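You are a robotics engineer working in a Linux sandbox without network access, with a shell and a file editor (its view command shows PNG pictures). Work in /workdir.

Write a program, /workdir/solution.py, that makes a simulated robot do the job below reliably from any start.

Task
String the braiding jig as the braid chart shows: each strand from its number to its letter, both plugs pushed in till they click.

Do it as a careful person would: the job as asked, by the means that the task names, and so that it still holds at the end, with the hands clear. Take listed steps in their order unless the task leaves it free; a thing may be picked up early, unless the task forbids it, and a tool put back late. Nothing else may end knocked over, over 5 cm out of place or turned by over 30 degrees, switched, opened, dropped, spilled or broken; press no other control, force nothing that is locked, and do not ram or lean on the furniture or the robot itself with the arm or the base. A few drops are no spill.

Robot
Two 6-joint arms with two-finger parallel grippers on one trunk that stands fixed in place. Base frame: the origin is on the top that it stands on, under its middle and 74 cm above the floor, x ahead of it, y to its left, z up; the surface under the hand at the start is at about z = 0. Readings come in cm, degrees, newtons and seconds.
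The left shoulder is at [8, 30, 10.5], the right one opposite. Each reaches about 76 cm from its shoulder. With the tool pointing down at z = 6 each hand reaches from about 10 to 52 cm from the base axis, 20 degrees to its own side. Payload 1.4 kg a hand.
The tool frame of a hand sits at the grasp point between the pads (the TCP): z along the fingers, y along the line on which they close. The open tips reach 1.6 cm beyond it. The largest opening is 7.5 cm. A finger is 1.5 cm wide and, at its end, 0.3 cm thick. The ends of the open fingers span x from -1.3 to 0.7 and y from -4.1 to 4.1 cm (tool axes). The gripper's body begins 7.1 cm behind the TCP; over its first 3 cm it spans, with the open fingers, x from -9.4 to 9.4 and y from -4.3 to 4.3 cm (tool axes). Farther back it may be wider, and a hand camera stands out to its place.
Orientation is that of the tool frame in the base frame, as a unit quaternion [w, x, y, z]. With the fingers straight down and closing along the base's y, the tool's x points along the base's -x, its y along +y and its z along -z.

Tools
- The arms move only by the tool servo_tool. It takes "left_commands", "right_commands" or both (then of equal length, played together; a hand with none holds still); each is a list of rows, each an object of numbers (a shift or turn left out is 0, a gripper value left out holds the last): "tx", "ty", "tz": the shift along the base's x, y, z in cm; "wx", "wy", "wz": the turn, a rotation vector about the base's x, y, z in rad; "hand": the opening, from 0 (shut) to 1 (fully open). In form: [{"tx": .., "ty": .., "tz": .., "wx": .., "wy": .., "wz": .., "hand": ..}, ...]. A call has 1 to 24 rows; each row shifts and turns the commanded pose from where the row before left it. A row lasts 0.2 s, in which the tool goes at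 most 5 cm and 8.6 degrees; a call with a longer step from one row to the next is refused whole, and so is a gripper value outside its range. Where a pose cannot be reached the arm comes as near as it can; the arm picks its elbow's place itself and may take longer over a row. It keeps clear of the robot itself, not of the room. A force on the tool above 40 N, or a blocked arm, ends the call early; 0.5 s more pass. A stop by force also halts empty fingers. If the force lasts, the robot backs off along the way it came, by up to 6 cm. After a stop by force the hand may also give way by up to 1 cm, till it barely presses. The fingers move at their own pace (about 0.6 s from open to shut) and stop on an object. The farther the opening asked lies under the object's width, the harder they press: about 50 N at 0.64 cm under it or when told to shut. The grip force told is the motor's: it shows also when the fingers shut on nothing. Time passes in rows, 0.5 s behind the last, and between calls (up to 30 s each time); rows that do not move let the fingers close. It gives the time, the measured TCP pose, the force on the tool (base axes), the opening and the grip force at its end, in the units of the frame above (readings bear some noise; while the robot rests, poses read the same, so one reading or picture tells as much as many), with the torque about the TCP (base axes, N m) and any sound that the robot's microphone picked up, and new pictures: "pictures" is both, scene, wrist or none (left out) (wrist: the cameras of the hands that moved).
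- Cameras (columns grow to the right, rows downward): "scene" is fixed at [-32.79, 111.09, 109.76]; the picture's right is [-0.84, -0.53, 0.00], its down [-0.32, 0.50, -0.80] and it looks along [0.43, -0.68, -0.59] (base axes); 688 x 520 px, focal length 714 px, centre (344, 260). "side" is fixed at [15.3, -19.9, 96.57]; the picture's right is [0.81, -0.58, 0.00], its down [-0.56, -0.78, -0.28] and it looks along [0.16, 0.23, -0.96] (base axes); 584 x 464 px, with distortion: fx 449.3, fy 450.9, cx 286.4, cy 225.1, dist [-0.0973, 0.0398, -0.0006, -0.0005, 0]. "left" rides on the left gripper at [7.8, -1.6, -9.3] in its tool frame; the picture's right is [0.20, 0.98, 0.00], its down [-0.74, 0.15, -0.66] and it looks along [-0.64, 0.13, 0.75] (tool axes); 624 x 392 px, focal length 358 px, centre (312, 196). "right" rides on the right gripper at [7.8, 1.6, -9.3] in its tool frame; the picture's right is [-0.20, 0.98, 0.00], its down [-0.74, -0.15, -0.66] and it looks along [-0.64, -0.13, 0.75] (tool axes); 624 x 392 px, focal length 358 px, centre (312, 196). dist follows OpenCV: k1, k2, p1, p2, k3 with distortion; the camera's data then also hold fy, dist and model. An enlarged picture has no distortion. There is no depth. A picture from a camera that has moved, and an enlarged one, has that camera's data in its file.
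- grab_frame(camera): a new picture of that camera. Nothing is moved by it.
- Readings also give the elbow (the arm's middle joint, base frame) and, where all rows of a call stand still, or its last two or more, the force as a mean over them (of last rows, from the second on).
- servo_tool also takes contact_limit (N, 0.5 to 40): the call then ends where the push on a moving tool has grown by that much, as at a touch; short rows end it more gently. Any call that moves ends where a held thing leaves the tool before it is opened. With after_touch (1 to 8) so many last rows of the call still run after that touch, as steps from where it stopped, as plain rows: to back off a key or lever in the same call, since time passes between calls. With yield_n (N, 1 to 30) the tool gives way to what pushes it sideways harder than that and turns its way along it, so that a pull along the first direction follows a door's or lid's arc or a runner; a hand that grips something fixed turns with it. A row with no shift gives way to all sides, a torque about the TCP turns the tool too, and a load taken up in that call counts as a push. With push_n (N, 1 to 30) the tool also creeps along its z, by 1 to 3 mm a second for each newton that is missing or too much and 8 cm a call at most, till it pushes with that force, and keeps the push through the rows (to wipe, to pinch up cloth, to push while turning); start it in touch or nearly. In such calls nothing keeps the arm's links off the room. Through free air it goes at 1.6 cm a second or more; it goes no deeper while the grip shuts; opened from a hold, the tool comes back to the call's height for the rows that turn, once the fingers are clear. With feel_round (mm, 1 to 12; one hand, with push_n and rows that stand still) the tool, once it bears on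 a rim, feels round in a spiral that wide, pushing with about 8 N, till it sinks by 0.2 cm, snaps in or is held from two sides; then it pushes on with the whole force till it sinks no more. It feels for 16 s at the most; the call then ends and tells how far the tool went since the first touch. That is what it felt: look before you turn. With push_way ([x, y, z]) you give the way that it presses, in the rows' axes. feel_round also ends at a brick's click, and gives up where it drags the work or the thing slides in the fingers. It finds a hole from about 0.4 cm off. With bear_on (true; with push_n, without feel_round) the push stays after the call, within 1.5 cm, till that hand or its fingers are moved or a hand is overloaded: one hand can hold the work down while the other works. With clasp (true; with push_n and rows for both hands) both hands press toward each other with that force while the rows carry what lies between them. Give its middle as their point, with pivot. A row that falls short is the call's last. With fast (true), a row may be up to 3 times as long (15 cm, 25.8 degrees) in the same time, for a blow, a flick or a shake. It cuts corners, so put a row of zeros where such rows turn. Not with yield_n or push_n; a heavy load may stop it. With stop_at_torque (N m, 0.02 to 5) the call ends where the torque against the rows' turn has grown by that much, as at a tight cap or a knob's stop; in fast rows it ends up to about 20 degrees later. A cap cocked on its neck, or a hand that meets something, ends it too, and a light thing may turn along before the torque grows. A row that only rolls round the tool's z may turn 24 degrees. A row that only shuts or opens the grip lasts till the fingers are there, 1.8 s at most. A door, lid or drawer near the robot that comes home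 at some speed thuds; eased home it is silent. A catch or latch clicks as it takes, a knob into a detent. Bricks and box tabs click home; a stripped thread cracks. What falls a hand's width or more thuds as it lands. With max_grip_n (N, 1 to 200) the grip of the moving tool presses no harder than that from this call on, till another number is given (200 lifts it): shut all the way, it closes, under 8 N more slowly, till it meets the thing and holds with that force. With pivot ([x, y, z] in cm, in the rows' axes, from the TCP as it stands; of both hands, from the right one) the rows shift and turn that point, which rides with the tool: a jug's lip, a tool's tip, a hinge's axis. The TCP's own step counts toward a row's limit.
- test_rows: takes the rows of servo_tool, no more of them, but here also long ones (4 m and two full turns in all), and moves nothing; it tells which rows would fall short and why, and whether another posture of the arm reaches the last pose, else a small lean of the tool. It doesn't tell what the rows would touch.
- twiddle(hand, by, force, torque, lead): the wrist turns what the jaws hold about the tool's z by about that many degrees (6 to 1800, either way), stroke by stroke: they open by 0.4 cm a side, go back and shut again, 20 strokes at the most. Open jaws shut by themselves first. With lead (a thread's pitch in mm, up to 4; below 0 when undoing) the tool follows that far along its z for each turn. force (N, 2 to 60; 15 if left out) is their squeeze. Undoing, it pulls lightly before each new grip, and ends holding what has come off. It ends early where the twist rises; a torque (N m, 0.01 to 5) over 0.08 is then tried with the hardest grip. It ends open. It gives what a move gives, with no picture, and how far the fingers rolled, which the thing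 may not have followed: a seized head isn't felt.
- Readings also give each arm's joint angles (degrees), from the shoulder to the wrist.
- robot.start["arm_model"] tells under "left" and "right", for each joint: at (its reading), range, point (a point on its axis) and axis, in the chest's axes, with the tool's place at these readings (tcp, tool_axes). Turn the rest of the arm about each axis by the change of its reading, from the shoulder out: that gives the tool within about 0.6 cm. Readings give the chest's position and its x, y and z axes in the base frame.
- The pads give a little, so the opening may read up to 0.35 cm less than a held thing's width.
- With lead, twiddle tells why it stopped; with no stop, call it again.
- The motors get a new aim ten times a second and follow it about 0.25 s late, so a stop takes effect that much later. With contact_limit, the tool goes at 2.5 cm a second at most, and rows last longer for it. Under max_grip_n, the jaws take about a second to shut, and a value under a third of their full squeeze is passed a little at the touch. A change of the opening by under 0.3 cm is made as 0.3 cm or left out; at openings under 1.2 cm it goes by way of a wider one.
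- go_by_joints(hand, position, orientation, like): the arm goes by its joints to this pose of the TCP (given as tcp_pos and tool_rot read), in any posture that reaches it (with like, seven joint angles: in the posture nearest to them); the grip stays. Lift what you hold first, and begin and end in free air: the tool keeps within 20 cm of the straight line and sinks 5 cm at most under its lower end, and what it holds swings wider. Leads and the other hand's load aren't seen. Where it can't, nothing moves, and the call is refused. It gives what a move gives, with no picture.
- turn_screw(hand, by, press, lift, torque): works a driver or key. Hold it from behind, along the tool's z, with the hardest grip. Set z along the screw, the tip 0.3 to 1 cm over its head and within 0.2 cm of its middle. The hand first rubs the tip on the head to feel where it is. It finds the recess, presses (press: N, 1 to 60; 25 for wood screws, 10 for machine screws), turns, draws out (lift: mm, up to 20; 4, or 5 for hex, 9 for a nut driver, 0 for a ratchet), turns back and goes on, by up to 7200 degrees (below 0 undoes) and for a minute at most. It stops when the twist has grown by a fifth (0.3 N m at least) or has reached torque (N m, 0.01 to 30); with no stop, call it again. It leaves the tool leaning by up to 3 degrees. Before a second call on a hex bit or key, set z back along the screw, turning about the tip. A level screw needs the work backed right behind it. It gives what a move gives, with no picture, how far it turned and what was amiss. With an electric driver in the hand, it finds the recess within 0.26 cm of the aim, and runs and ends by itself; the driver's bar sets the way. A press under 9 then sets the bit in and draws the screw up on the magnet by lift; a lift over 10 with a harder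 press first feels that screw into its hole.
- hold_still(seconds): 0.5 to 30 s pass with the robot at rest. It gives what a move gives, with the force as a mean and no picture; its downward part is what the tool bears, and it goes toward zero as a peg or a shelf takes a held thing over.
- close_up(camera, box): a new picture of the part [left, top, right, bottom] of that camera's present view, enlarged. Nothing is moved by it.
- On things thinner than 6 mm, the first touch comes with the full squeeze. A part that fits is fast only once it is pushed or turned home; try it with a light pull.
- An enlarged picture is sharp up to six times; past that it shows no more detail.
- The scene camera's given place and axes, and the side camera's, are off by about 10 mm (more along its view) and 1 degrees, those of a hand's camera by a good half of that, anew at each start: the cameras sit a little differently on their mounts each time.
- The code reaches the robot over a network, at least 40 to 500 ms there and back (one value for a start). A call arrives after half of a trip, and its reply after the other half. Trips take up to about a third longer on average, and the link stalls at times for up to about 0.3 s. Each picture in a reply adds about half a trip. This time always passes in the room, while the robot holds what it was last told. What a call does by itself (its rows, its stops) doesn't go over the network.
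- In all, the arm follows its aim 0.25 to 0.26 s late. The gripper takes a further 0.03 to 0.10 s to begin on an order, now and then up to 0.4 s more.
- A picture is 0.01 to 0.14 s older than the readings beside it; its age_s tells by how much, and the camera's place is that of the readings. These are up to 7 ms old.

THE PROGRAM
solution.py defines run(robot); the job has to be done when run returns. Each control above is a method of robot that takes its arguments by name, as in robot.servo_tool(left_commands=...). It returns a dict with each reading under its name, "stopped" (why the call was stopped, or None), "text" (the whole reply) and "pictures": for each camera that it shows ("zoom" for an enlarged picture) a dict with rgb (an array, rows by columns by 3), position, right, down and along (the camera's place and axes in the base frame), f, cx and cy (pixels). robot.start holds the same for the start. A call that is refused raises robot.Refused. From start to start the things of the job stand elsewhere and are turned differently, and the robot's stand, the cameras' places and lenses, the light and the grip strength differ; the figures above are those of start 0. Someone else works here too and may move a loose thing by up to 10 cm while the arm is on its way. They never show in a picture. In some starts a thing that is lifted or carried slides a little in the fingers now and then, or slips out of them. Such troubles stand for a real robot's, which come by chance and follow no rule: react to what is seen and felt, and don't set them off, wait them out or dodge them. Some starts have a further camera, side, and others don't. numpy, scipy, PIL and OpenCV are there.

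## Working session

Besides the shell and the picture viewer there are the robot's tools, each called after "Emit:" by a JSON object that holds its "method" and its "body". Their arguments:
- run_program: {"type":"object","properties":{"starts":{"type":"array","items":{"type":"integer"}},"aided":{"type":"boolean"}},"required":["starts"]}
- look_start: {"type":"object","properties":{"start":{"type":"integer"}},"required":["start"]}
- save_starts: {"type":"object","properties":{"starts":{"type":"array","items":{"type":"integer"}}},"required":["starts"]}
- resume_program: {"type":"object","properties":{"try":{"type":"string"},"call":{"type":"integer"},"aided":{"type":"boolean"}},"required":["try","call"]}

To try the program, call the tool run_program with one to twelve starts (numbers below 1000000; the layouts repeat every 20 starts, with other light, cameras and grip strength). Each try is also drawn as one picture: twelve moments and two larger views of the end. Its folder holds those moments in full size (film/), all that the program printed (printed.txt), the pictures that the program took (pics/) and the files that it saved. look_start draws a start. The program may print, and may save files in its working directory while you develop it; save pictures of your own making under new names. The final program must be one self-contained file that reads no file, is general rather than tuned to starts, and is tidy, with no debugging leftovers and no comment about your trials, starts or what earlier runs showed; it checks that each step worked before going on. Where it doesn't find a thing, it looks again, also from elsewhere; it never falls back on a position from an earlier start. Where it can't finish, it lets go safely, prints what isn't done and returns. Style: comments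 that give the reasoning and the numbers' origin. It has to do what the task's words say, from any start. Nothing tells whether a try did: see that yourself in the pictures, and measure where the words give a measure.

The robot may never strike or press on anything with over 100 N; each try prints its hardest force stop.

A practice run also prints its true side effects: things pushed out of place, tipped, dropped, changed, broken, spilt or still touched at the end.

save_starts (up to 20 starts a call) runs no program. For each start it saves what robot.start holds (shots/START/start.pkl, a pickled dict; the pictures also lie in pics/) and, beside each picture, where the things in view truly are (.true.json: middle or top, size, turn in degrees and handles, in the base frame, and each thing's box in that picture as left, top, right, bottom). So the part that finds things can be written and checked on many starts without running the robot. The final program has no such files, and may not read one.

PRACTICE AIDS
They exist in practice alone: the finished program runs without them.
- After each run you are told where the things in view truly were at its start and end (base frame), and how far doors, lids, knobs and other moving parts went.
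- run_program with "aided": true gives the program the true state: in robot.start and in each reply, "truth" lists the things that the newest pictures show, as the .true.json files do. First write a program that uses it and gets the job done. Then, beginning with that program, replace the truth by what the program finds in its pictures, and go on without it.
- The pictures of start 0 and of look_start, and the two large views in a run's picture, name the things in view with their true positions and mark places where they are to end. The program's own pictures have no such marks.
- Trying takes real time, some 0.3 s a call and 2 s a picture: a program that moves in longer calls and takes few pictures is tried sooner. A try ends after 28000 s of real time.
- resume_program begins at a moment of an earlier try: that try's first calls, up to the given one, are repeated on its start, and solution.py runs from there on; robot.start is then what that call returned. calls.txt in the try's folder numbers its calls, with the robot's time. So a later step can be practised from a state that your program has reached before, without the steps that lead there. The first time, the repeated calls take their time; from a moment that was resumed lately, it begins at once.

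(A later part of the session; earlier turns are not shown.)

```bash
cd /workdir/dev; cat p3_vision.py
```

```text
# ---------------------------------------------------------------- colours and plugs

COLOURS = ("orange", "green", "blue", "yellow")

# A plug's body and pin as rings (place along the axis from the front face, radius), cm, measured
# in enlarged pictures.
BODY = np.array([(0.0, 0.54), (-0.11, 0.64), (-2.6, 0.64), (-3.3, 0.3)])
PIN = np.array([(0.0, 0.27), (0.7, 0.27), (0.9, 0.15)])
PLUG_RADIUS = 0.65
PIN_LENGTH = 0.9


def colour_score(rgb, colour):
    """Above 0 where a pixel has the strand's colour.

    Log ratios of the channels do not change with brightness or shadow. All wood here lies within
    red/green 0.1..0.6 and green/blue 0.2..0.9; each strand lies well outside, in its own direction.
    """
    smooth = cv2.GaussianBlur(rgb.astype(np.float32), (0, 0), 0.7)
    log = np.log(smooth + 6)   # the 6 keeps the grain in near-black pixels from looking coloured
    rg, gb = log[..., 0] - log[..., 1], log[..., 1] - log[..., 2]
    score = {"orange": lambda: np.minimum(rg - 0.75, gb - 0.2),
             "green": lambda: np.minimum(-rg - 0.1, gb - 0.25),
             "blue": lambda: np.minimum(-gb - 0.12, 0.1 - rg),
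             "yellow": lambda: np.minimum(gb - np.minimum(1.5 * rg + 0.55, 1.2), np.minimum(rg - 0.05, 0.8 - rg))}[colour]()
    return np.minimum(score, (smooth.max(-1) - 20) / 20)


class Plug:
    """A plug's pose: the middle of its front face and the way its pin points."""

    def __init__(self, face, axis):
        self.face, self.axis = np.asarray(face, float), unit(np.asarray(axis, float))

    def at(self, along):
        return self.face + along * self.axis

    def moved(self, R, t):
        return Plug(R @ self.face + t, R @ self.axis)

    def frame(self, eye):
        """Columns: the axis, the way across it towards the eye, and the third."""
        side = unit(np.cross(self.axis, eye - self.face))
        return np.column_stack([self.axis, np.cross(side, self.axis), side])


def ring_points(rings, angles):
    return np.array([(s, r * np.cos(a), r * np.sin(a)) for s, r in rings for a in angles])


def plug_edges(view, plug):
    """Where the plug shows edges: points (its own frame), their normals in the picture, and on which
    side its colour lies (1 against the normal, -1 along it, 0 both or neither)."""
    frame = plug.frame(view.pos)

    def pixels_of(points):
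        return view.project(plug.face + points @ frame.T)

    def curve(corners):
        """Points every 0.08 cm along a line through the corners."""
        along = np.r_[0, np.cumsum(np.linalg.norm(np.diff(corners, axis=0), axis=1))]
        points = np.column_stack([np.interp(np.arange(0, along[-1], 0.08), along, c) for c in corners.T])
        tangent = np.gradient(pixels_of(points), axis=0)
        return points, tangent[:, ::-1] * [1, -1] / (np.linalg.norm(tangent, axis=1, keepdims=True) + 1e-9)

    def silhouette(rings):
        points = ring_points(rings, np.linspace(0, 2 * np.pi, 48, endpoint=False))
        corners = points[cv2.convexHull(pixels_of(points).astype(np.float32), returnPoints=False)[:, 0]]
        return *curve(np.vstack([corners, corners[:1]])), pixels_of(corners).astype(np.float32)

    def within(points, polygon):
        return np.array([cv2.pointPolygonTest(polygon, tuple(p), False) > 0 for p in pixels_of(points)])

    body, body_normals, body_outline = silhouette(BODY)
    pin, pin_normals, pin_outline = silhouette(PIN)
    on_body = within(pin, body_outline)
    if plug.axis @ (view.pos - plug.face) > 0:   # the front shows: the pin before it, and the chamfer's two rims
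        free = ~within(body, pin_outline) & (body[:, 0] > BODY[-1, 0] + 0.05)
        parts = [(pin, pin_normals, -1.0 * on_body)]
        parts += [(*curve(ring_points([ring], np.linspace(-1.2, 1.2, 20))), 0.0) for ring in BODY[:2]]
    else:
        free = body[:, 0] > BODY[-1, 0] + 0.05   # the cord leaves the last ring
        parts = [(pin[~on_body], pin_normals[~on_body], 0.0)]
    parts.append((body[free], body_normals[free], 1.0))
    return [np.concatenate(c) for c in zip(*[(p, n, np.zeros(len(p)) + side) for p, n, side in parts])]


def edge_offsets(image, pixels, normals, reach, sides=None):
    """How far (px) along each normal the image's clearest edge within reach lies, and its contrast."""
    steps = np.arange(-np.ceil(reach) - 1, np.ceil(reach) + 1.1, 0.5)
    grid = (pixels[:, None] + steps[:, None] * normals[:, None]).astype(np.float32)
    profile = cv2.remap(image, grid[..., 0], grid[..., 1], cv2.INTER_LINEAR, borderMode=cv2.BORDER_REPLICATE)
    change, steps = profile[:, :-4] - profile[:, 4:], steps[2:-2]
    contrast = np.linalg.norm(change, axis=-1) if sides is None else np.maximum(change * sides[:, None], 0)
    best = (contrast * np.exp(-(steps / reach) ** 2)).argmax(1)
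    peak = contrast[np.arange(len(best)), best]
    weight = np.maximum(contrast - 0.6 * peak[:, None], 0) * (np.abs(steps - steps[best][:, None]) < 2.1) + 1e-9
    return weight @ steps / weight.sum(1), peak


def fit_plug(view, colour, guess, loose=1.0, slant=0.25, length=9.0):
    """Fit the plug's edges. Its known size gives the distance, so this needs no table plane.

    loose (cm) and slant (rad) tell how far the guess may be off; only `length` cm behind the front
    face are used. Returns the plug and the share of its coloured outline that was found.
    """
    patch = cv2.GaussianBlur((colour_score(view.rgb, colour) > 0).astype(np.float32), (0, 0), 0.8)
    light = np.sqrt(cv2.GaussianBlur(view.rgb.astype(np.float32), (0, 0), 0.7))
    scale = view.f / np.linalg.norm(guess.face - view.pos)   # pixels a cm
    across = guess.frame(view.pos)[:, 1:]

    def plug_of(x):
        axis = unit(guess.axis + across @ x[3:])
        return Plug(guess.at(-1.3) + x[:3] + 1.3 * axis, axis)

    def pixels_of(x, points):
        plug = plug_of(x)
        return view.project(plug.face + points @ plug.frame(view.pos).T)

    def measure(x, reach, by_colour):
        points, normals, sides = plug_edges(view, plug_of(x))
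        pixels = pixels_of(x, points)
        use = (points[:, 0] > -length) & view.inside(pixels, 3) & ((sides != 0) | (not by_colour))
        if use.sum() < 15:
            raise LookupError
        offsets, contrast = edge_offsets(patch if by_colour else light, pixels[use], normals[use],
                                         reach, sides[use] if by_colour else None)
        return points[use], normals[use], pixels[use] + offsets[:, None] * normals[use], np.minimum(contrast / 0.4, 1)

    def refine(x, reaches, by_colour):
        for reach in np.maximum(scale * np.array(reaches), 2):
            points, normals, edges, weight = measure(x, reach, by_colour)
            x = least_squares(lambda x: np.r_[weight * ((pixels_of(x, points) - edges) * normals).sum(1) / (0.4 * reach),
                                              x[:3] / loose, x[3:] / slant], x, loss="cauchy", max_nfev=6).x
        return x

    # The colour patch cannot be mistaken, so it leads from afar. But gloss and shade eat into it, so
    # the last rounds go by sharp changes of brightness, from several starts; the best covered wins.
    try:
        rough = refine(np.zeros(5), (0.7, 0.4, 0.25, 0.12), True)
        starts = (rough, np.zeros(5), np.r_[rough[:3], 0, 0])
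        fits = [refine(x, (0.15, 0.1, 0.06, 0.04, 0.03), False) for x in starts]
        best = max(fits, key=lambda x: measure(x, max(0.015 * scale, 0.8), False)[3].mean()
                   + 0.5 * measure(x, max(0.1 * scale, 2), True)[3].mean())
        return plug_of(best), measure(best, max(0.1 * scale, 2), True)[3].mean()
    except LookupError:   # the plug is out of the picture
        return guess, 0.0


def strand_pixels(view, colour, floor):
    """A colour's patch in a picture: its pixels, where they lie and how thick the strand is there (radius, cm).

    floor(pixels) gives the points where a plug's axis seen there would lie (NaN where none can).
    """
    patch = cv2.morphologyEx((colour_score(view.rgb, colour) > 0).astype(np.uint8), cv2.MORPH_CLOSE, np.ones((3, 3)))
    pixels = np.nonzero(patch)
    points = floor(np.column_stack(pixels[::-1]))
    radius = cv2.distanceTransform(patch, cv2.DIST_L2, 5)[pixels] * ((points - view.pos) @ view.R[:, 2]) / view.f
    return pixels, points, radius


def find_plugs(view, colour, floor):
    """The plugs of a colour in a picture."""
    pixels, points, radius = strand_pixels(view, colour, floor)
    thick = np.zeros(view.rgb.shape[:2], np.uint8)
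    thick[pixels] = radius > 0.42   # between the cord's 0.22 and the plug's 0.65
    count, labels = cv2.connectedComponents(cv2.dilate(thick, np.ones((3, 3))))
    found = []
    for i in range(1, count):
        core = points[(labels[pixels] == i) & (radius > 0.42)]
        if len(core) < 12:
            continue
        middle = core.mean(0)
        # The cord tells the plug's line and its rear end: it leaves the body straight.
        offsets = (points - middle) * [1, 1, 0]
        distance = np.linalg.norm(offsets, axis=1)
        near = offsets[(distance > 2.6) & (distance < 4.2)]
        line = np.linalg.svd(offsets[distance < 2.4], full_matrices=False)[2][0]
        cord = [np.sum(near @ way > 0.85 * np.linalg.norm(near, axis=1)) for way in (line, -line)]
        if max(cord) >= 5:
            axis = -line if cord[0] > cord[1] else line
            plug, share = fit_plug(view, colour, Plug(middle + 1.35 * axis, axis), loose=0.5, slant=0.15)
            # From afar its size tells the distance only within a tenth; what it lies on tells it better.
            lying = floor(view.project([plug.at(-1.35)]))[0]
            if share > 0.5 and np.isfinite(lying[2]):
                found.append(plug if plug.at(-1.35)[2] > lying[2] + 2 else Plug(lying + 1.35 * plug.axis, plug.axis))
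    return found


def cord_at(points, place, way):
    """The point of a cord next to a place and its direction there (about `way`), or None if it does not pass."""
    for reach in (2.2, 1.4):
        near = points[np.linalg.norm((points - place)[:, :2], axis=1) < reach]
        if len(near) < 15:
            return None
        middle = near.mean(0)
        line = np.linalg.svd((near - middle) * [1, 1, 0], full_matrices=False)[2][0]
        way = line * np.sign(line @ way)
        place = middle + way * ((place - middle) @ way)
    return place, way


def shows_plug(view, colour, plug):
    """The share of a plug's body that shows in its colour at that pose."""
    along, across = np.meshgrid(np.arange(-2.4, -0.7, 0.1), np.arange(-0.5, 0.51, 0.1))
    grid = plug.face + along[..., None] * plug.axis + across[..., None] * plug.frame(view.pos)[:, 2]
    return np.mean(colour_score(view.sample(view.rgb, grid), colour) > 0)


def colours_beside(view, plug):
    """The colours that show where the fingers would close on a plug."""
    along, across = np.meshgrid(np.arange(-3, -0.3, 0.1), np.arange(-1.5, 1.5, 0.1))
    grid = plug.face + along[..., None] * plug.axis + across[..., None] * unit(np.cross(UP, plug.axis))
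    patch = view.sample(view.rgb, grid)
    # Eroded, because a strand's blurred edge can pass for another colour.
    return {colour for colour in COLOURS if ndimage.binary_erosion(colour_score(patch, colour) > 0, np.ones((3, 3))).sum() > 8}


DEBUG = {}  #DBG

# ---------------------------------------------------------------- the jig

# A rail's frame: origin amid its four sockets on the inner face, x towards 1 or A, z up, y as the
# base's. The figures (cm) were triangulated from close views of the rails.
SOCKET_X = np.array([6.0, 2.0, -2.0, -6.0])
RAIL_TOP = 1.51          # over the sockets
ARROW_Y = 0.72           # an arrow mark's centroid, from the inner face
GLYPHS = {1: [(-0.09, 1.30), (-0.03, 1.32), (0.0, 1.25), (-0.01, 1.23)],     # centroids of 1..4 and
          -1: [(-0.04, 1.26), (0.02, 1.22), (0.02, 1.17), (0.03, 1.22)]}     # A..D, from their arrows
SOCKET_Z = 3.3           # over the table


class Rail:
    """Pose of the number rail (side 1) or the letter rail (side -1)."""

    def __init__(self, side, origin, R=np.eye(3)):
        self.side, self.origin, self.R = side, np.asarray(origin, float), R

    def socket(self, k):
        return self.origin + SOCKET_X[k] * self.R[:, 0]

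    @property
    def inward(self):
        """The way a plug is pushed."""
        return self.side * self.R[:, 1]

    def marks(self):
        """The four arrows, then the four glyphs, in the rail's frame."""
        glyphs = np.array(GLYPHS[self.side])
        x = np.r_[SOCKET_X, SOCKET_X + glyphs[:, 0]]
        y = self.side * (ARROW_Y + np.r_[np.zeros(4), glyphs[:, 1]])
        return np.column_stack([x, y, np.full(8, RAIL_TOP)])


def dark_marks(view, rail, slack):
    """Small dark spots on the rail's top plane: centroids (rail frame) and areas (cm2)."""
    res = 20   # pixels a cm
    x, y = np.meshgrid(np.arange(-9 - slack, 9 + slack, 1 / res),
                       rail.side * 1.5 + np.arange(-3 - slack, 3 + slack, 1 / res), indexing="ij")
    grid = np.stack([x, y, np.full_like(x, RAIL_TOP)], -1)
    world = grid @ rail.R.T + rail.origin
    grey = cv2.GaussianBlur(view.sample(view.rgb, world)[..., :2].astype(np.float32).sum(-1), (0, 0), 0.7) + 2
    # Closing over 0.95 cm wipes out the print and leaves the wood with its shadows.
    dark = 1 - grey / cv2.morphologyEx(grey, cv2.MORPH_CLOSE, cv2.getStructuringElement(cv2.MORPH_ELLIPSE, (19, 19)))
    inside = view.inside(view.project(world), 2)
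    count, labels, stats, _ = cv2.connectedComponentsWithStats((dark > 0.4).astype(np.uint8))
    centres, areas = [], []
    for i in range(1, count):
        left, top, w, h, size = stats[i]
        box = np.s_[top - 4:top + h + 4, left - 4:left + w + 4]
        if size < 15 or max(w, h) > 3 * res or min(left, top) < 4 or not inside[box].all():
            continue
        spot = labels[box] == i
        depth = np.percentile(dark[box][spot], 80)
        weight = np.clip(2 * dark[box] / depth - 0.5, 0, 1) * ndimage.binary_dilation(spot, iterations=2)
        if depth > 0.5:
            centres.append(np.tensordot(weight, grid[box]) / weight.sum())
            areas.append(weight.sum() / res ** 2)
    return np.array(centres).reshape(-1, 3), np.array(areas)


def find_rail(view, guess, slack):
    """The rail's pose from its marks, or None; the guess may be off by slack (cm).

    The marks repeat every 4 cm, so with a slack over half of that all four arrows must show. With
    a slack under 1 cm the guess keeps its turn, and two arrows are enough.
    """
    centres, areas = dark_marks(view, guess, slack)
    seen = centres[:, 0] + 1j * centres[:, 1]
    marks = guess.marks()
    model = marks[:, 0] + 1j * marks[:, 1]
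    is_arrow, is_glyph = (areas > 0.1) & (areas < 0.42), (areas > 0.5) & (areas < 1.7)
    wrong_kind = ~np.vstack([np.tile(is_arrow, (4, 1)), np.tile(is_glyph, (4, 1))])
    best = None
    for i, j in itertools.permutations(np.flatnonzero(is_arrow), 2):
        for a, b in itertools.combinations(range(4), 2):
            zoom = (seen[i] - seen[j]) / (model[a] - model[b])
            shift = (seen[i] + seen[j] - model[a] - model[b]) / 2
            if abs(zoom - 1) > min(0.1 * slack + 0.03, 0.35) or abs(shift.real) > slack or abs(shift.imag) > 1.5 * slack:
                continue
            distance = np.abs((seen[i] + zoom * (model - model[a]))[:, None] - seen) + 9 * wrong_kind
            hit = distance.min(1) < 0.35
            score = hit.sum() - distance.min(1)[hit].sum() / 2
            enough = slack < 1 or hit[4:].any() and (hit.sum() >= 4 if slack <= 2 else hit[:4].all() and hit.sum() >= 7)
            if enough and (best is None or score > best[0]):
                best = score, marks[hit], centres[distance.argmin(1)[hit]]
    if best is None:
        return None
    points, pixels = best[1], view.project(best[2] @ guess.R.T + guess.origin)

    def rail_of(x):
        return Rail(guess.side, guess.origin + x[:3], rot(x[3:]) @ guess.R)

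    def misses(x):
        rail = rail_of(x)
        return view.project(points @ rail.R.T + rail.origin) - pixels

    # Clean marks fit to about 0.1 px; one that a finger or a cord cuts into is dropped.
    turn, fewest = (0.004, 3) if slack < 1 else (0.05, 5)
    while True:
        x = least_squares(lambda x: np.r_[misses(x).ravel() / 0.1, x[:3] / 3, x[3:] / turn], np.zeros(6), method="lm").x
        miss = np.linalg.norm(misses(x), axis=1)
        if miss.max() < 0.4:
            DEBUG.update(marks=len(points), miss=miss.max())  #DBG
            return rail_of(x)
        if len(points) <= fewest:
            return None
        points, pixels = np.delete(points, miss.argmax(), 0), np.delete(pixels, miss.argmax(), 0)


# ---------------------------------------------------------------- the hand's camera

def fingertips(width):
    """The two fingertips' front corners, as they show to the hand's camera (tool frame)."""
    return np.array([[0.62, y * (width / 2 + 0.15), 1.6] for y in (-1, 1)])


def camera_shift(view, arm):
    """How far the camera truly sits from its given place (camera axes), from the open fingertips."""
    tips = fingertips(arm.width) @ arm.R.T + arm.p
    red = view.rgb[..., 0].copy()
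    for colour in COLOURS:   # a dark strand behind a finger must not pass for a part of it
        red[cv2.dilate((colour_score(view.rgb, colour) > 0).astype(np.uint8), np.ones((3, 3))) > 0] = 200
    red = cv2.GaussianBlur(red.astype(np.float32), (0, 0), 0.8)
    pixels = []
    for u, v in view.project(tips).astype(int):
        if not view.inside(np.array([u, v]), 70):
            return None
        window = red[v - 70:v + 90, u - 70:u + 70]
        dark = window < (np.percentile(window, 4) + np.median(window[:60])) / 2
        count, labels = cv2.connectedComponents(dark.astype(np.uint8), connectivity=4)
        if not dark[-20:].any():
            return None
        rows, columns = np.nonzero(labels == 1 + np.bincount(labels[-20:].ravel(), minlength=count)[1:].argmax())
        end = rows <= rows.min() + 5
        pixels.append((columns[end].mean() + u - 70, rows[end].mean() + v - 73))
    fit = least_squares(lambda x: (view.project(tips - view.R @ x) - pixels).ravel(), np.zeros(3))
    return fit.x if np.abs(fit.fun).max() < 1.5 and np.linalg.norm(fit.x) < 2.2 else None


# ---------------------------------------------------------------- the chart and the heap

CHART_CENTRE = np.array([26.0, 0.0, 13.3])   # from the table under the jig's middle
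CHART_UP = np.array([0.58, 0.0, 0.81])       # it leans back by 36 degrees


def read_chart(view, centre):
    """{colour: (number's place, letter's place)}, each 0..3, or None if the picture does not tell.

    Each strand is a straight line of its colour from the numbers (left, 1 on top) to the letters (A on top).
    """
    across, up = np.meshgrid(np.arange(-15, 15, 0.1), np.arange(-13, 13, 0.1))
    face = view.sample(view.rgb, centre + across[..., None] * [0, 1, 0] + up[..., None] * CHART_UP)
    ends = []
    for colour in COLOURS:
        mask = cv2.morphologyEx((colour_score(face, colour) > 0).astype(np.uint8), cv2.MORPH_OPEN, np.ones((2, 2))) > 0
        points = np.column_stack([across[mask], up[mask]])
        if len(points) < 200:
            return None
        dx, dy, x, y = cv2.fitLine(points.astype(np.float32), cv2.DIST_L1, 0, 0.01, 0.01).ravel()
        points = points[np.abs((points - [x, y]) @ [-dy, dx]) < 1.8]
        right, left = np.percentile(points[:, 0], [1, 99])
        ends.append([points[np.abs(points[:, 0] - end) < 0.6].mean(0) for end in (left, right)])
    places = []
    for column in np.swapaxes(ends, 0, 1):
        order = np.argsort(-column[:, 1])
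        steps = np.diff(column[order], axis=0)
        # Four ends in an even column; else a line is hidden or cut off, or something else was taken for it.
        if np.abs(steps - steps.mean(0)).max() > 1.2 or steps[:, 1].mean() > -2.5:
            return None
        places.append(np.argsort(order).tolist())
    return dict(zip(COLOURS, zip(*places)))


def crossings(views):
    """The pairs (upper, lower) of strands that cross: the upper one shows between two pieces of the lower."""
    votes, gap = np.zeros((len(COLOURS),) * 2), np.ones((23, 23))   # px: twice a near cord's width
    for view in views:
        rows, columns = np.indices(view.rgb.shape[:2])
        near = np.linalg.norm(view.on_plane(np.dstack([columns, rows]), 0) - view.pos, axis=-1) < 35
        masks = [ndimage.binary_opening((colour_score(view.rgb, colour) > 0) & near, np.ones((2, 2))) for colour in COLOURS]
        for lower, mask in enumerate(masks):
            _, labels, stats, _ = cv2.connectedComponentsWithStats(mask.astype(np.uint8))
            pieces = np.where(stats[labels, cv2.CC_STAT_AREA] >= 40, labels, 0).astype(np.float32)
            between = cv2.dilate(pieces, gap) > cv2.erode(np.where(pieces > 0, pieces, np.float32(1e6)), gap)
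            votes[:, lower] += [np.count_nonzero(between & upper) for upper in masks]
    return [(COLOURS[upper], COLOURS[lower]) for upper, lower in np.argwhere(votes > votes.T + 40)]
```

```bash
cd /workdir/dev; cat p4_body.py
```

```text
# ---------------------------------------------------------------- moving and looking

class Setback(Exception):
    """A step did not work. The job then lets go, looks afresh and tries again."""


TRAVEL_Z = 12.5   # the fingertips then pass 6 cm over the rails
CLEAR_X = 21.0    # from here on the hand can turn freely: 15 cm before the arms' bases
OPENING = 7.5


class Body:
    """The robot's two arms and their cameras."""

    def __init__(self, robot):
        self.robot = robot
        self.arms = [Arm(robot.start, "left"), Arm(robot.start, "right")]
        self.shifts = {arm: [] for arm in self.arms}   # measurements of each camera's true place
        self.pictures, self.taken_at = {}, {}
        self.keep_pictures(robot.start)

    def other(self, arm):
        return self.arms[arm is self.arms[0]]

    def keep_pictures(self, reply):
        for arm in self.arms:
            if arm.name in reply.get("pictures", {}):
                self.pictures[arm], self.taken_at[arm] = reply["pictures"][arm.name], (arm.p, arm.R)
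                shift = camera_shift(View(self.pictures[arm]), arm) if arm.width > 7 else None
                if shift is not None:
                    self.shifts[arm].append(shift)

    def view(self, arm, picture=None):
        """The hand's latest picture (or the one given), with the camera put in its true place."""
        view = View(picture or self.pictures[arm])
        if self.shifts[arm]:
            view.pos += view.R @ np.median(self.shifts[arm], axis=0)
        return view

    def enlarged(self, arm, point, half):
        """An enlarged picture of `half` cm either side of a point (tool frame)."""
        view, (p, R) = self.view(arm), self.taken_at[arm]
        size = np.array(view.rgb.shape[1::-1])
        reach = min(half * view.f / np.linalg.norm(p + R @ point - view.pos) / size[0], 0.5) * size
        middle = np.clip(view.project(p + R @ point), reach, size - reach)
        box = [int(edge) for edge in np.r_[middle - reach, middle + reach]]
        return self.view(arm, self.robot.close_up(camera=arm.name, box=box)["pictures"]["zoom"])

    def servo(self, rows, look=False, **options):
        """Play rows ({arm: list}), 24 to a call."""
        count = len(next(iter(rows.values())))
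        for first in range(0, count, 24):
            pictures = {"pictures": "wrist"} if look and first + 24 >= count else {}
            reply = self.robot.servo_tool(**{arm.name + "_commands": r[first:first + 24] for arm, r in rows.items()},
                                          **options, **pictures)
            for arm in self.arms:
                arm.read(reply)
            self.keep_pictures(reply)
            if reply["stopped"] or "out of reach" in reply["text"]:   # the command is set back to the tool
                for arm in rows:
                    arm.lead = np.zeros(6)
                break
        return reply

    def follow(self, paths, step=3.0, hand=None, look=False):
        """Go along paths ({arm: path}) through free air, `step` cm a row."""
        count = max(rows_needed(path, step) for path in paths.values())
        grip = {} if hand is None else {"hand": hand}
        rows = {arm: [{**arm.take_up(path), **grip}, *rows_along(path, count), row()] for arm, path in paths.items()}
        reply = self.servo(rows, look)
        for arm, path in paths.items():
            note("  ", arm.name[0], "to", path(1.0)[0], "err", arm.p - path(1.0)[0], np.degrees(rotvec(arm.R @ path(1.0)[1].T)), level=2)  #DBG
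            if reply["stopped"] or np.linalg.norm(arm.p - path(1.0)[0]) > 3:
                raise Setback(f"the {arm.name} hand did not get there: {reply['stopped'] or 'out of reach'}")

    def line(self, arm, p, R, **options):
        self.follow({arm: arm.line(p, R)}, **options)

    def swing(self, arm, p, R, **options):
        self.follow({arm: arm.swing(p, R)}, **options)

    def lower(self, arm, p, R, **grip):
        """Down to a pose in steps of about 2 mm, or till the fingertips touch."""
        path = arm.line(p, R)
        steps = int(np.clip(np.linalg.norm(p - arm.p) / 0.25, 2, 23))
        return self.servo({arm: [{**arm.take_up(path), **grip}, *rows_along(path, steps)]}, contact_limit=6)["stopped"]

    @staticmethod
    def over(arm, p, R):
        """The pose for travel over a place."""
        p = np.maximum(p, [CLEAR_X, -np.inf, TRAVEL_Z])
        return p, arm.leaning(p, R)

    def rise(self, arm, drift=np.zeros(3)):
        """Up to the height for travel: the first part along the fingers, which may stand round something."""
        if arm.p[2] < TRAVEL_Z - 4:
            p = arm.p - 3.5 * arm.R[:, 2]
            self.line(arm, p, arm.leaning(p, arm.R), step=1.2)
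        p, R = self.over(arm, arm.p, arm.R)
        if np.linalg.norm(p - arm.p) > 2:
            self.line(arm, p + drift, R, step=2.0)

    def travel(self, arm, p, R, **options):
        """To a pose over the table; to one close to the robot's body from the front."""
        if np.linalg.norm(p - arm.p) > 6 or np.linalg.norm(rotvec(R @ arm.R.T)) > 0.6:
            self.rise(arm)
            if p[0] < CLEAR_X - 2:
                self.swing(arm, *self.over(arm, p, R), step=options.get("step", 3.0))
        self.swing(arm, p, R, **options)

    def reaches(self, arm, poses):
        """The robot's own word on whether the hand can travel to these poses: it knows its body best."""
        path = arm.joint_path(*[arm.solve(*self.over(arm, *pose))[0] for pose in ((arm.p, arm.R), poses[0])])
        rows = rows_through([(arm.p, arm.R), *map(path, np.linspace(0, 1, 5)), *poses])
        text = self.robot.test_rows(**{arm.name + "_commands": rows})["text"]
        note("test", text[:110])  #DBG
        return "short" not in text

    def park(self, arm):
        """Out of the other hand's way, with the hand's long side along x."""
        p, R = arm.mirrored(27, 30, 14, 0, 10, 0)
        if np.linalg.norm(arm.p - p) > 2:
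            self.rise(arm)
            self.swing(arm, p, R, hand=1.0)
```

```bash
cd /workdir/dev; sed -n 1,330p p5_job.py
```

```text
# ---------------------------------------------------------------- the job

# The jig and the strands (cm), measured in pictures.
RAIL_GAP = 22.6            # between the rails' inner faces
RAIL = (8.5, 14.2, 4.8)    # a rail's far corner, from the table under the jig's middle
BOARD = (9.2, 14.4, 1.3)   # the same of the board
CHART_FOOT = 16.5          # behind the jig's middle
TETHER = 25.0              # from a socket to the face of the strand's other plug; the cord is taut at 27.5

GRIP_BACK = 1.55    # the fingers hold a plug this far behind its face, so they stay 0.8 cm off the rail
GRIP_DEPTH = 0.95   # the TCP over a plug's axis when the fingertips touch what it lies on
NARROW = 2.2        # an opening that passes round a plug but keeps clear of its neighbours
PUSHES = (6, 12, 16, 19, 22)        # N. The detent takes about 16; from 25 on the plug slides in the fingers.
MAST = np.array([1.5, -2.0, 0.0])   # the camera mast on the trunk, at the height of a hanging plug

# Poses (x, y, z, view, pitch, roll; left arm) from which a hand's camera sees its half of the table.
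SURVEY = [(26, 21, 16, -25, 20, 0), (22, 20, 13, -45, -10, 0), (30, 18, 15, -95, 10, 20),
          (27, 19, 14, -122, 27, 9), (31, 22, 13, -125, -10, 0), (27, 28, 13, -134, -9, -4)]
# The same from the table under the jig's middle: on the ground before the jig, on the board, on the own rail.
FRONT_VIEW = (-14, 12, 14, -90, 0, 0)
BOARD_VIEW = (-2, 6, 14, -90, 0, 18)
RAIL_VIEW = (-2, 11, 12.5, -90, -8, 15)

# A place to grip a strand, as the pose of a plug lying there. slack: how far the real plug is from
# it (0: this is the plug, else its cord). beside: the other strands that lie in the fingers' way.
Hold = namedtuple("Hold", "plug slack beside")
Sighting = namedtuple("Sighting", "plug distance holds")


def finger_points():
    """Points on both fingers at the narrow opening (tool frame).

    As one hand's camera shows the other hand, a finger is a wedge: straight on the camera's side,
    flaring by 48 degrees on the other, and 0.28 cm thicker with each cm from its tip.
    """
    up, across, outer, side = np.meshgrid(np.arange(0, 8.7, 0.35), np.linspace(0, 1, 14), (0, 1), (-1, 1))
    x = 0.7 + 0.05 * up - across * (1.4 + 1.15 * up)
    return np.stack([x, side * (NARROW / 2 + outer * (0.3 + 0.28 * up)), 1.6 - up], -1).reshape(-1, 3)


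FINGERS = finger_points()


class Grasp(namedtuple("Grasp", "arm upright pitch roll slack")):
    """A way to grip. Upright: the pin points to the camera's side, as plugging in needs it."""

    PLUG_LEANS = ((0, 0), (0, 10), (0, -10), (0, 18), (0, -18), (-12, 0), (-12, 10), (-12, -10), (15, 0), (30, 0))
    CORD_LEANS = ((0, 0), (-12, 0), (15, 0))   # no roll: both fingertips have to be on the ground

    def pose(self, plug, height=0.0):
        way = plug.axis if self.upright else -plug.axis
        dip = np.clip(np.degrees(np.arcsin(-way[2])), -10, 10)   # a plug may lie with one end on the board
        R = tool(azimuth(-way), self.pitch + dip, self.roll)
        return plug.at(-GRIP_BACK) - (GRIP_DEPTH + height) * R[:, 2], R

    def viewpoint(self, plug):
        """Over the plug and a little back, so that the camera has all of it in the picture."""
        p, R = self.pose(plug, 8)
        p = p + 2 * R[:, 0]
        return p, self.arm.leaning(p, R)

    def within_limits(self, plug):
        return all(self.arm.solve(*self.pose(plug, height))[1] > 3 for height in (0, 3.5))


class Job(Body):
    def __init__(self, robot):
        super().__init__(robot)
        self.rails = {}        # arm: the rail on its side, as its own camera places it
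        self.chart = {}        # colour: {arm: socket}
        self.seated = set()    # (colour, arm)
        self.seen = {}         # colour: sightings of its loose plugs
        self.tried = []        # (colour, place, grasp): what came to nothing is not simply repeated
        self.holding = None    # the grasp, while a strand is in the fingers

    # ---- finding the jig and reading the chart

    def middle(self):
        """The table under the jig's middle."""
        return np.mean([rail.origin - [0, rail.side * RAIL_GAP / 2, 0] for rail in self.rails.values()], 0) * [1, 1, 0]

    def look_around(self):
        """Both hands look over their halves of the table, pose by pose."""
        for arm in self.arms:
            self.rise(arm)
            if abs(arm.p[1]) < 16:
                self.park(arm)
        for pose in SURVEY:
            self.follow({arm: arm.swing(*arm.mirrored(*pose)) for arm in self.arms}, hand=1.0, look=True)
            yield from self.arms

    def look_from(self, arm, pose, origin):
        self.park(self.other(arm))
        self.rise(arm)
        p, R = arm.mirrored(*pose)
        p = np.maximum(p + origin, [CLEAR_X - 5, -np.inf, 0])
        self.swing(arm, p, arm.leaning(p, R), hand=1.0, look=True)
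        return self.view(arm)

    def find_jig(self, views):
        def look_for_rail(arm, view, middle, slack):
            rail = find_rail(view, Rail(arm.side, middle + [0, arm.side * RAIL_GAP / 2, SOCKET_Z]), slack)
            if rail is not None:
                self.rails[arm] = rail
            return rail is not None

        ahead = np.array([34.0, 0.0, 0.0])   # amid the ground that both hands reach
        self.rails = {}
        for arm in self.arms:
            any(look_for_rail(arm, view, ahead, 8) for owner, view in views if owner is arm)
        for shift, arm in itertools.product(([0, 0, 0], [4, 5, 0], [4, -5, 0], [-5, 4, 0], [-5, -4, 0]), self.arms):
            if not self.rails:
                look_for_rail(arm, self.look_from(arm, RAIL_VIEW, ahead + shift), ahead + shift, 6)
        if not self.rails:
            raise Setback("the jig was not found")
        # Each hand looks at its rail from the posture in which it plugs in, so that its errors cancel.
        for arm in self.arms:
            middle = self.middle()
            if not any(look_for_rail(arm, self.look_from(arm, RAIL_VIEW, middle + shift), middle, 4)
                       for shift in ([0, 0, 0], [0, 3 * arm.side, 0], [-3, 0, 0], [3, -2 * arm.side, 0])):
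                raise Setback(f"the rail on the {arm.name} was not found")
            note("rail", arm.name, self.rails[arm].origin)  #DBG

    def read_chart(self):
        middle = self.middle()
        for pitch, arm in itertools.product((43, 52, 34), self.arms[::-1]):
            places = read_chart(self.look_from(arm, (-6, 15, 24, -20, pitch, 0), middle), middle + CHART_CENTRE)
            note("chart", places)  #DBG
            if places:
                self.chart = {colour: dict(zip(self.arms, places[colour])) for colour in COLOURS}
                return
        raise Setback("the chart could not be read")

    # ---- finding the strands

    def socket(self, colour, arm):
        return self.rails[arm].socket(self.chart[colour][arm])

    def plugged_by(self, colour):
        return [arm for arm in self.arms if (colour, arm) in self.seated]

    def floor(self, view):
        """A function from pixels to the points where a plug's axis would lie there, on the table or the board."""
        middle = self.middle()

        def points_at(pixels):
            points, raised = view.on_plane(pixels, PLUG_RADIUS), view.on_plane(pixels, PLUG_RADIUS + BOARD[2])
            on_board = np.all(np.abs(raised - middle)[:, :2] < BOARD[:2], axis=1)
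            points[on_board] = raised[on_board]
            # Not on the chart's coloured lines, nor among the beads, which lie from 42 cm beside the jig's middle.
            sight, normal = points - view.pos, np.cross([0, 1, 0], CHART_UP)
            share = (middle + [CHART_FOOT, 0, 0] - view.pos) @ normal / (sight @ normal)
            on_chart = (share > 0) & (share < 0.95) & (np.abs(view.pos[1] + share * sight[:, 1] - middle[1]) < 19)
            points[on_chart | (np.abs(points[:, 1] - middle[1]) > 41) | (np.linalg.norm(sight, axis=1) > 50)] = np.nan
            return points

        return points_at

    def sightings(self, view, colour):
        """The loose plugs of a colour that a picture shows, each with the places to grip it or its cord."""
        def is_seated(plug, arm):
            off_sight = np.cross(self.socket(colour, arm) - view.pos, unit(plug.face - view.pos))
            return np.linalg.norm(off_sight) < 6 and plug.axis @ self.rails[arm].inward > 0.5

        def hold(plug, slack):
            return Hold(plug, slack, colours_beside(view, plug) - {colour})

        found, floor = [], self.floor(view)
        for plug in find_plugs(view, colour, floor):
            if any(is_seated(plug, arm) for arm in self.plugged_by(colour)):
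                continue
            holds, points, cord = [hold(plug, 0)], strand_pixels(view, colour, floor)[1], (plug.at(-GRIP_BACK - 2.5), plug.axis)
            for slack in (4, 5.5, 7, 8.5, 10):   # follow the cord from the plug's rear
                cord = cord and cord_at(points, cord[0] - 1.5 * cord[1], cord[1])
                if cord:
                    holds.append(hold(Plug(cord[0] + GRIP_BACK * cord[1], cord[1]), slack))
            found.append(Sighting(plug, np.linalg.norm(plug.face - view.pos), holds))
        return found

    def distinct(self, colour):
        """The nearest sighting of each loose plug."""
        kept = []
        for seen in sorted(self.seen[colour], key=lambda seen: seen.distance):
            if all(np.linalg.norm(seen.plug.at(-1.5) - nearer.plug.at(-1.5)) > 6 for nearer in kept):
                kept.append(seen)
        return kept

    def search(self, colour):
        """Pictures in which a strand may show, the likeliest first."""
        arms = sorted(self.arms, key=lambda arm: (colour, arm) in self.seated)
        near = [FRONT_VIEW, BOARD_VIEW]
        farther = [RAIL_VIEW, (-2, 20, 13, -20, 10, 0), (2, 0, 13, -30, 15, 0), (-20, 4, 14, -120, 10, 0)]
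        first, last = (near, farther) if self.plugged_by(colour) else ([], near + farther)
        for pose, arm in itertools.product(first, arms):
            yield self.look_from(arm, pose, self.middle())
        for arm in self.look_around():
            yield self.view(arm)
        for pose, arm in itertools.product(last, arms):
            yield self.look_from(arm, pose, self.middle())

    # ---- choosing a grip

    def clearance(self, grasp, plug):
        """How far the fingers stay from the jig, the seated plugs and the chart (cm; below 0 they meet)."""
        def from_box(points, low, high):
            return np.maximum(low - points, points - high).max(1).min()

        p, R = grasp.pose(plug)
        middle = self.middle()
        points = FINGERS @ R.T + p - middle
        folded = np.column_stack([np.abs(points[:, :2]), points[:, 2]])
        gaps = [from_box(folded, np.array([-99, RAIL_GAP / 2, -99]), np.array(RAIL)),
                from_box(points - np.outer(points[:, 2], [CHART_UP[0] / CHART_UP[2], 0, 0]),
                         np.array([CHART_FOOT, -24, -99]), np.array([99, 24, 99]))]
        if np.any(np.abs(plug.at(-GRIP_BACK) - middle)[:2] > BOARD[:2]):
            # The board is so low that a fingertip which just meets its edge slides down it.
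            gaps.append(from_box(folded, np.full(3, -99), np.array(BOARD)) + 0.8)
        for colour, arm in self.seated:
            centre = self.socket(colour, arm) - 1.5 * self.rails[arm].inward - middle
            gaps.append(from_box(points, centre - [PLUG_RADIUS, 1.5, 99], centre + [PLUG_RADIUS, 1.5, PLUG_RADIUS]))
        return min(gaps)

    def plugs_in_at_once(self, colour, grasp):
        # Leant towards the pin, the fingers would meet the rail before the plug is home.
        return grasp.upright and not grasp.slack and grasp.pitch <= 0 and (colour, grasp.arm) not in self.seated

    def cost(self, colour, grasp, hold):
        """About 25 for an easy grip; 100 more if the strand then has to be laid down again first."""
        place, gap = hold.plug.face, self.clearance(grasp, hold.plug)
        before = [tried for what, where, tried in self.tried if what == colour and np.linalg.norm(where - place) < 3]
        alike = [tried for tried in before if (tried.arm, tried.upright, not tried.slack) == (grasp.arm, grasp.upright, not grasp.slack)]
        return (np.linalg.norm(place - grasp.arm.points[0]) / 2 + abs(grasp.pitch) / 2 + abs(grasp.roll) / 2
                + (2 * self.chart[colour][grasp.arm] if self.plugs_in_at_once(colour, grasp) else 100)
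                + (20 + 2 * grasp.slack if grasp.slack else 0)
                + 150 * max(0.6 - gap, 0) + 10 * max(1.5 - gap, 0) + 110 * bool(hold.beside)
                + 50 * len(alike) + 30 * before.count(grasp))

    def feasible(self, grasp, plug):
        if not grasp.within_limits(plug):
            return False
        self.park(self.other(grasp.arm))
        p, R = grasp.pose(plug)
        nearer = p + 0.7 * unit((grasp.arm.points[0] - p) * [1, 1, 0])   # the plug may turn out to lie nearer
        return self.reaches(grasp.arm, [grasp.viewpoint(plug), grasp.pose(plug, 3), (p, R), (nearer, R)])

    def best_grip(self, colour, limit):
        """The cheapest feasible (grasp, hold) under a limit of cost, or None."""
        choices = [(Grasp(arm, upright, pitch, roll, hold.slack), hold)
                   for seen in self.distinct(colour) for hold in seen.holds
                   for pitch, roll in (Grasp.CORD_LEANS if hold.slack else Grasp.PLUG_LEANS)
                   for arm, upright in itertools.product(self.arms, (True, False))]
        for cost, (grasp, hold) in sorted(((self.cost(colour, *choice), choice) for choice in choices), key=lambda pair: pair[0]):
            if cost < limit and self.clearance(grasp, hold.plug) > -0.4 and self.feasible(grasp, hold.plug):
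                note("==", colour, round(cost), grasp.arm.name, *grasp[1:], hold.plug.face - self.middle(), round(azimuth(hold.plug.axis)), round(self.clearance(grasp, hold.plug), 1), hold.beside or "")  #DBG
                return grasp, hold
        return None

    def choose(self, colour):
        """Where to grip a strand, and how. A roundabout way is taken only once all of its loose ends are seen."""
        for view in itertools.chain([None], self.search(colour)):
            if view is not None:
                self.seen[colour] += self.sightings(view, colour)
            whole = len(self.distinct(colour)) + len(self.plugged_by(colour)) >= 2
            choice = self.best_grip(colour, np.inf if whole else 120)
            if choice:
                return choice
        choice = self.best_grip(colour, np.inf)
        if choice is None:
            self.seen[colour] = []
            raise Setback(f"the {colour} strand was not found within reach")
        return choice

    def approach(self, colour):
        """Bring a hand over the best grip, and look from there, till the choice stands."""
        fresh = []
        for _ in range(5):
            grasp, hold = self.choose(colour)
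            arm, (p, R) = grasp.arm, grasp.viewpoint(hold.plug)
            if (any(hold.plug is seen.plug for seen in fresh) and np.linalg.norm(p - arm.p) < 3.5
                    and np.linalg.norm(rotvec(R @ arm.R.T)) < 0.4):
                return grasp, hold.plug
            self.travel(arm, p, R, hand=1.0, look=True)
            if grasp.slack:
                return grasp, hold.plug
            fresh = self.sightings(self.view(arm), colour)
            note("look", [(seen.plug.face - hold.plug.face, round(azimuth(seen.plug.axis) - azimuth(hold.plug.axis))) for seen in fresh])  #DBG
            if any(np.linalg.norm(seen.plug.face - hold.plug.face) < 5 for seen in fresh):
                self.seen[colour] = fresh + [seen for seen in self.seen[colour] if np.linalg.norm(seen.plug.face - hold.plug.face) > 8]
            else:   # the strand has been moved, so nothing known of it holds
                note("NB gone", colour)  #DBG
                self.seen[colour] = fresh
                self.tried.append((colour, hold.plug.face, grasp))
        raise Setback(f"the {colour} plug is never where it was seen")

    # ---- gripping, carrying and laying down

    def close_in_on_plug(self, colour, grasp, plug):
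        arm, lying = grasp.arm, plug.at(-1.5)[2]
        for height in (3.2, 1.8):
            self.line(arm, *grasp.pose(plug, height), step=1.5, hand=(NARROW + height / 2) / OPENING)
            view = self.enlarged(arm, arm.in_hand(plug).at(-1), 5)
            plug, share = fit_plug(view, colour, plug, loose=0.7)
            note("hover", height, round(share, 2), arm.in_hand(plug).face, arm.in_hand(plug).axis, plug.face)  #DBG
            if share < 0.5:
                raise Setback(f"the {colour} plug is no longer under the hand")
            # A plug with a side hidden seems thinner and so farther off; the arm's own error is under 1 cm.
            sight, rise = plug.at(-1.5) - view.pos, plug.at(-1.5)[2] - lying
            plug = Plug(plug.face - sight / sight[2] * (rise - np.clip(rise, -1, 1)), plug.axis)
        return plug

    def close_in_on_cord(self, colour, grasp, plug):
        for height in (3.5, 1.8):
            view = self.view(grasp.arm)
            cord = cord_at(strand_pixels(view, colour, self.floor(view))[1], plug.at(-GRIP_BACK), plug.axis)
            note("cord", cord)  #DBG
            if cord is None:
                raise Setback(f"the {colour} cord is no longer under the hand")
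            plug = Plug(cord[0] + GRIP_BACK * cord[1], cord[1])
            self.line(grasp.arm, *grasp.pose(plug, height), step=1.5, hand=(NARROW + height / 2) / OPENING, look=height > 2)
        return plug

    def grip(self, colour, grasp, plug):
        """Close in, looking again at each height, and grip. Returns the plug's pose in the hand."""
        arm = grasp.arm
        self.tried.append((colour, plug.face, grasp))
        self.seen[colour] = []
        plug = (self.close_in_on_cord if grasp.slack else self.close_in_on_plug)(colour, grasp, plug)
        # The thin cord is caught only with the fingertips on the ground, so there the touch ends the way.
```

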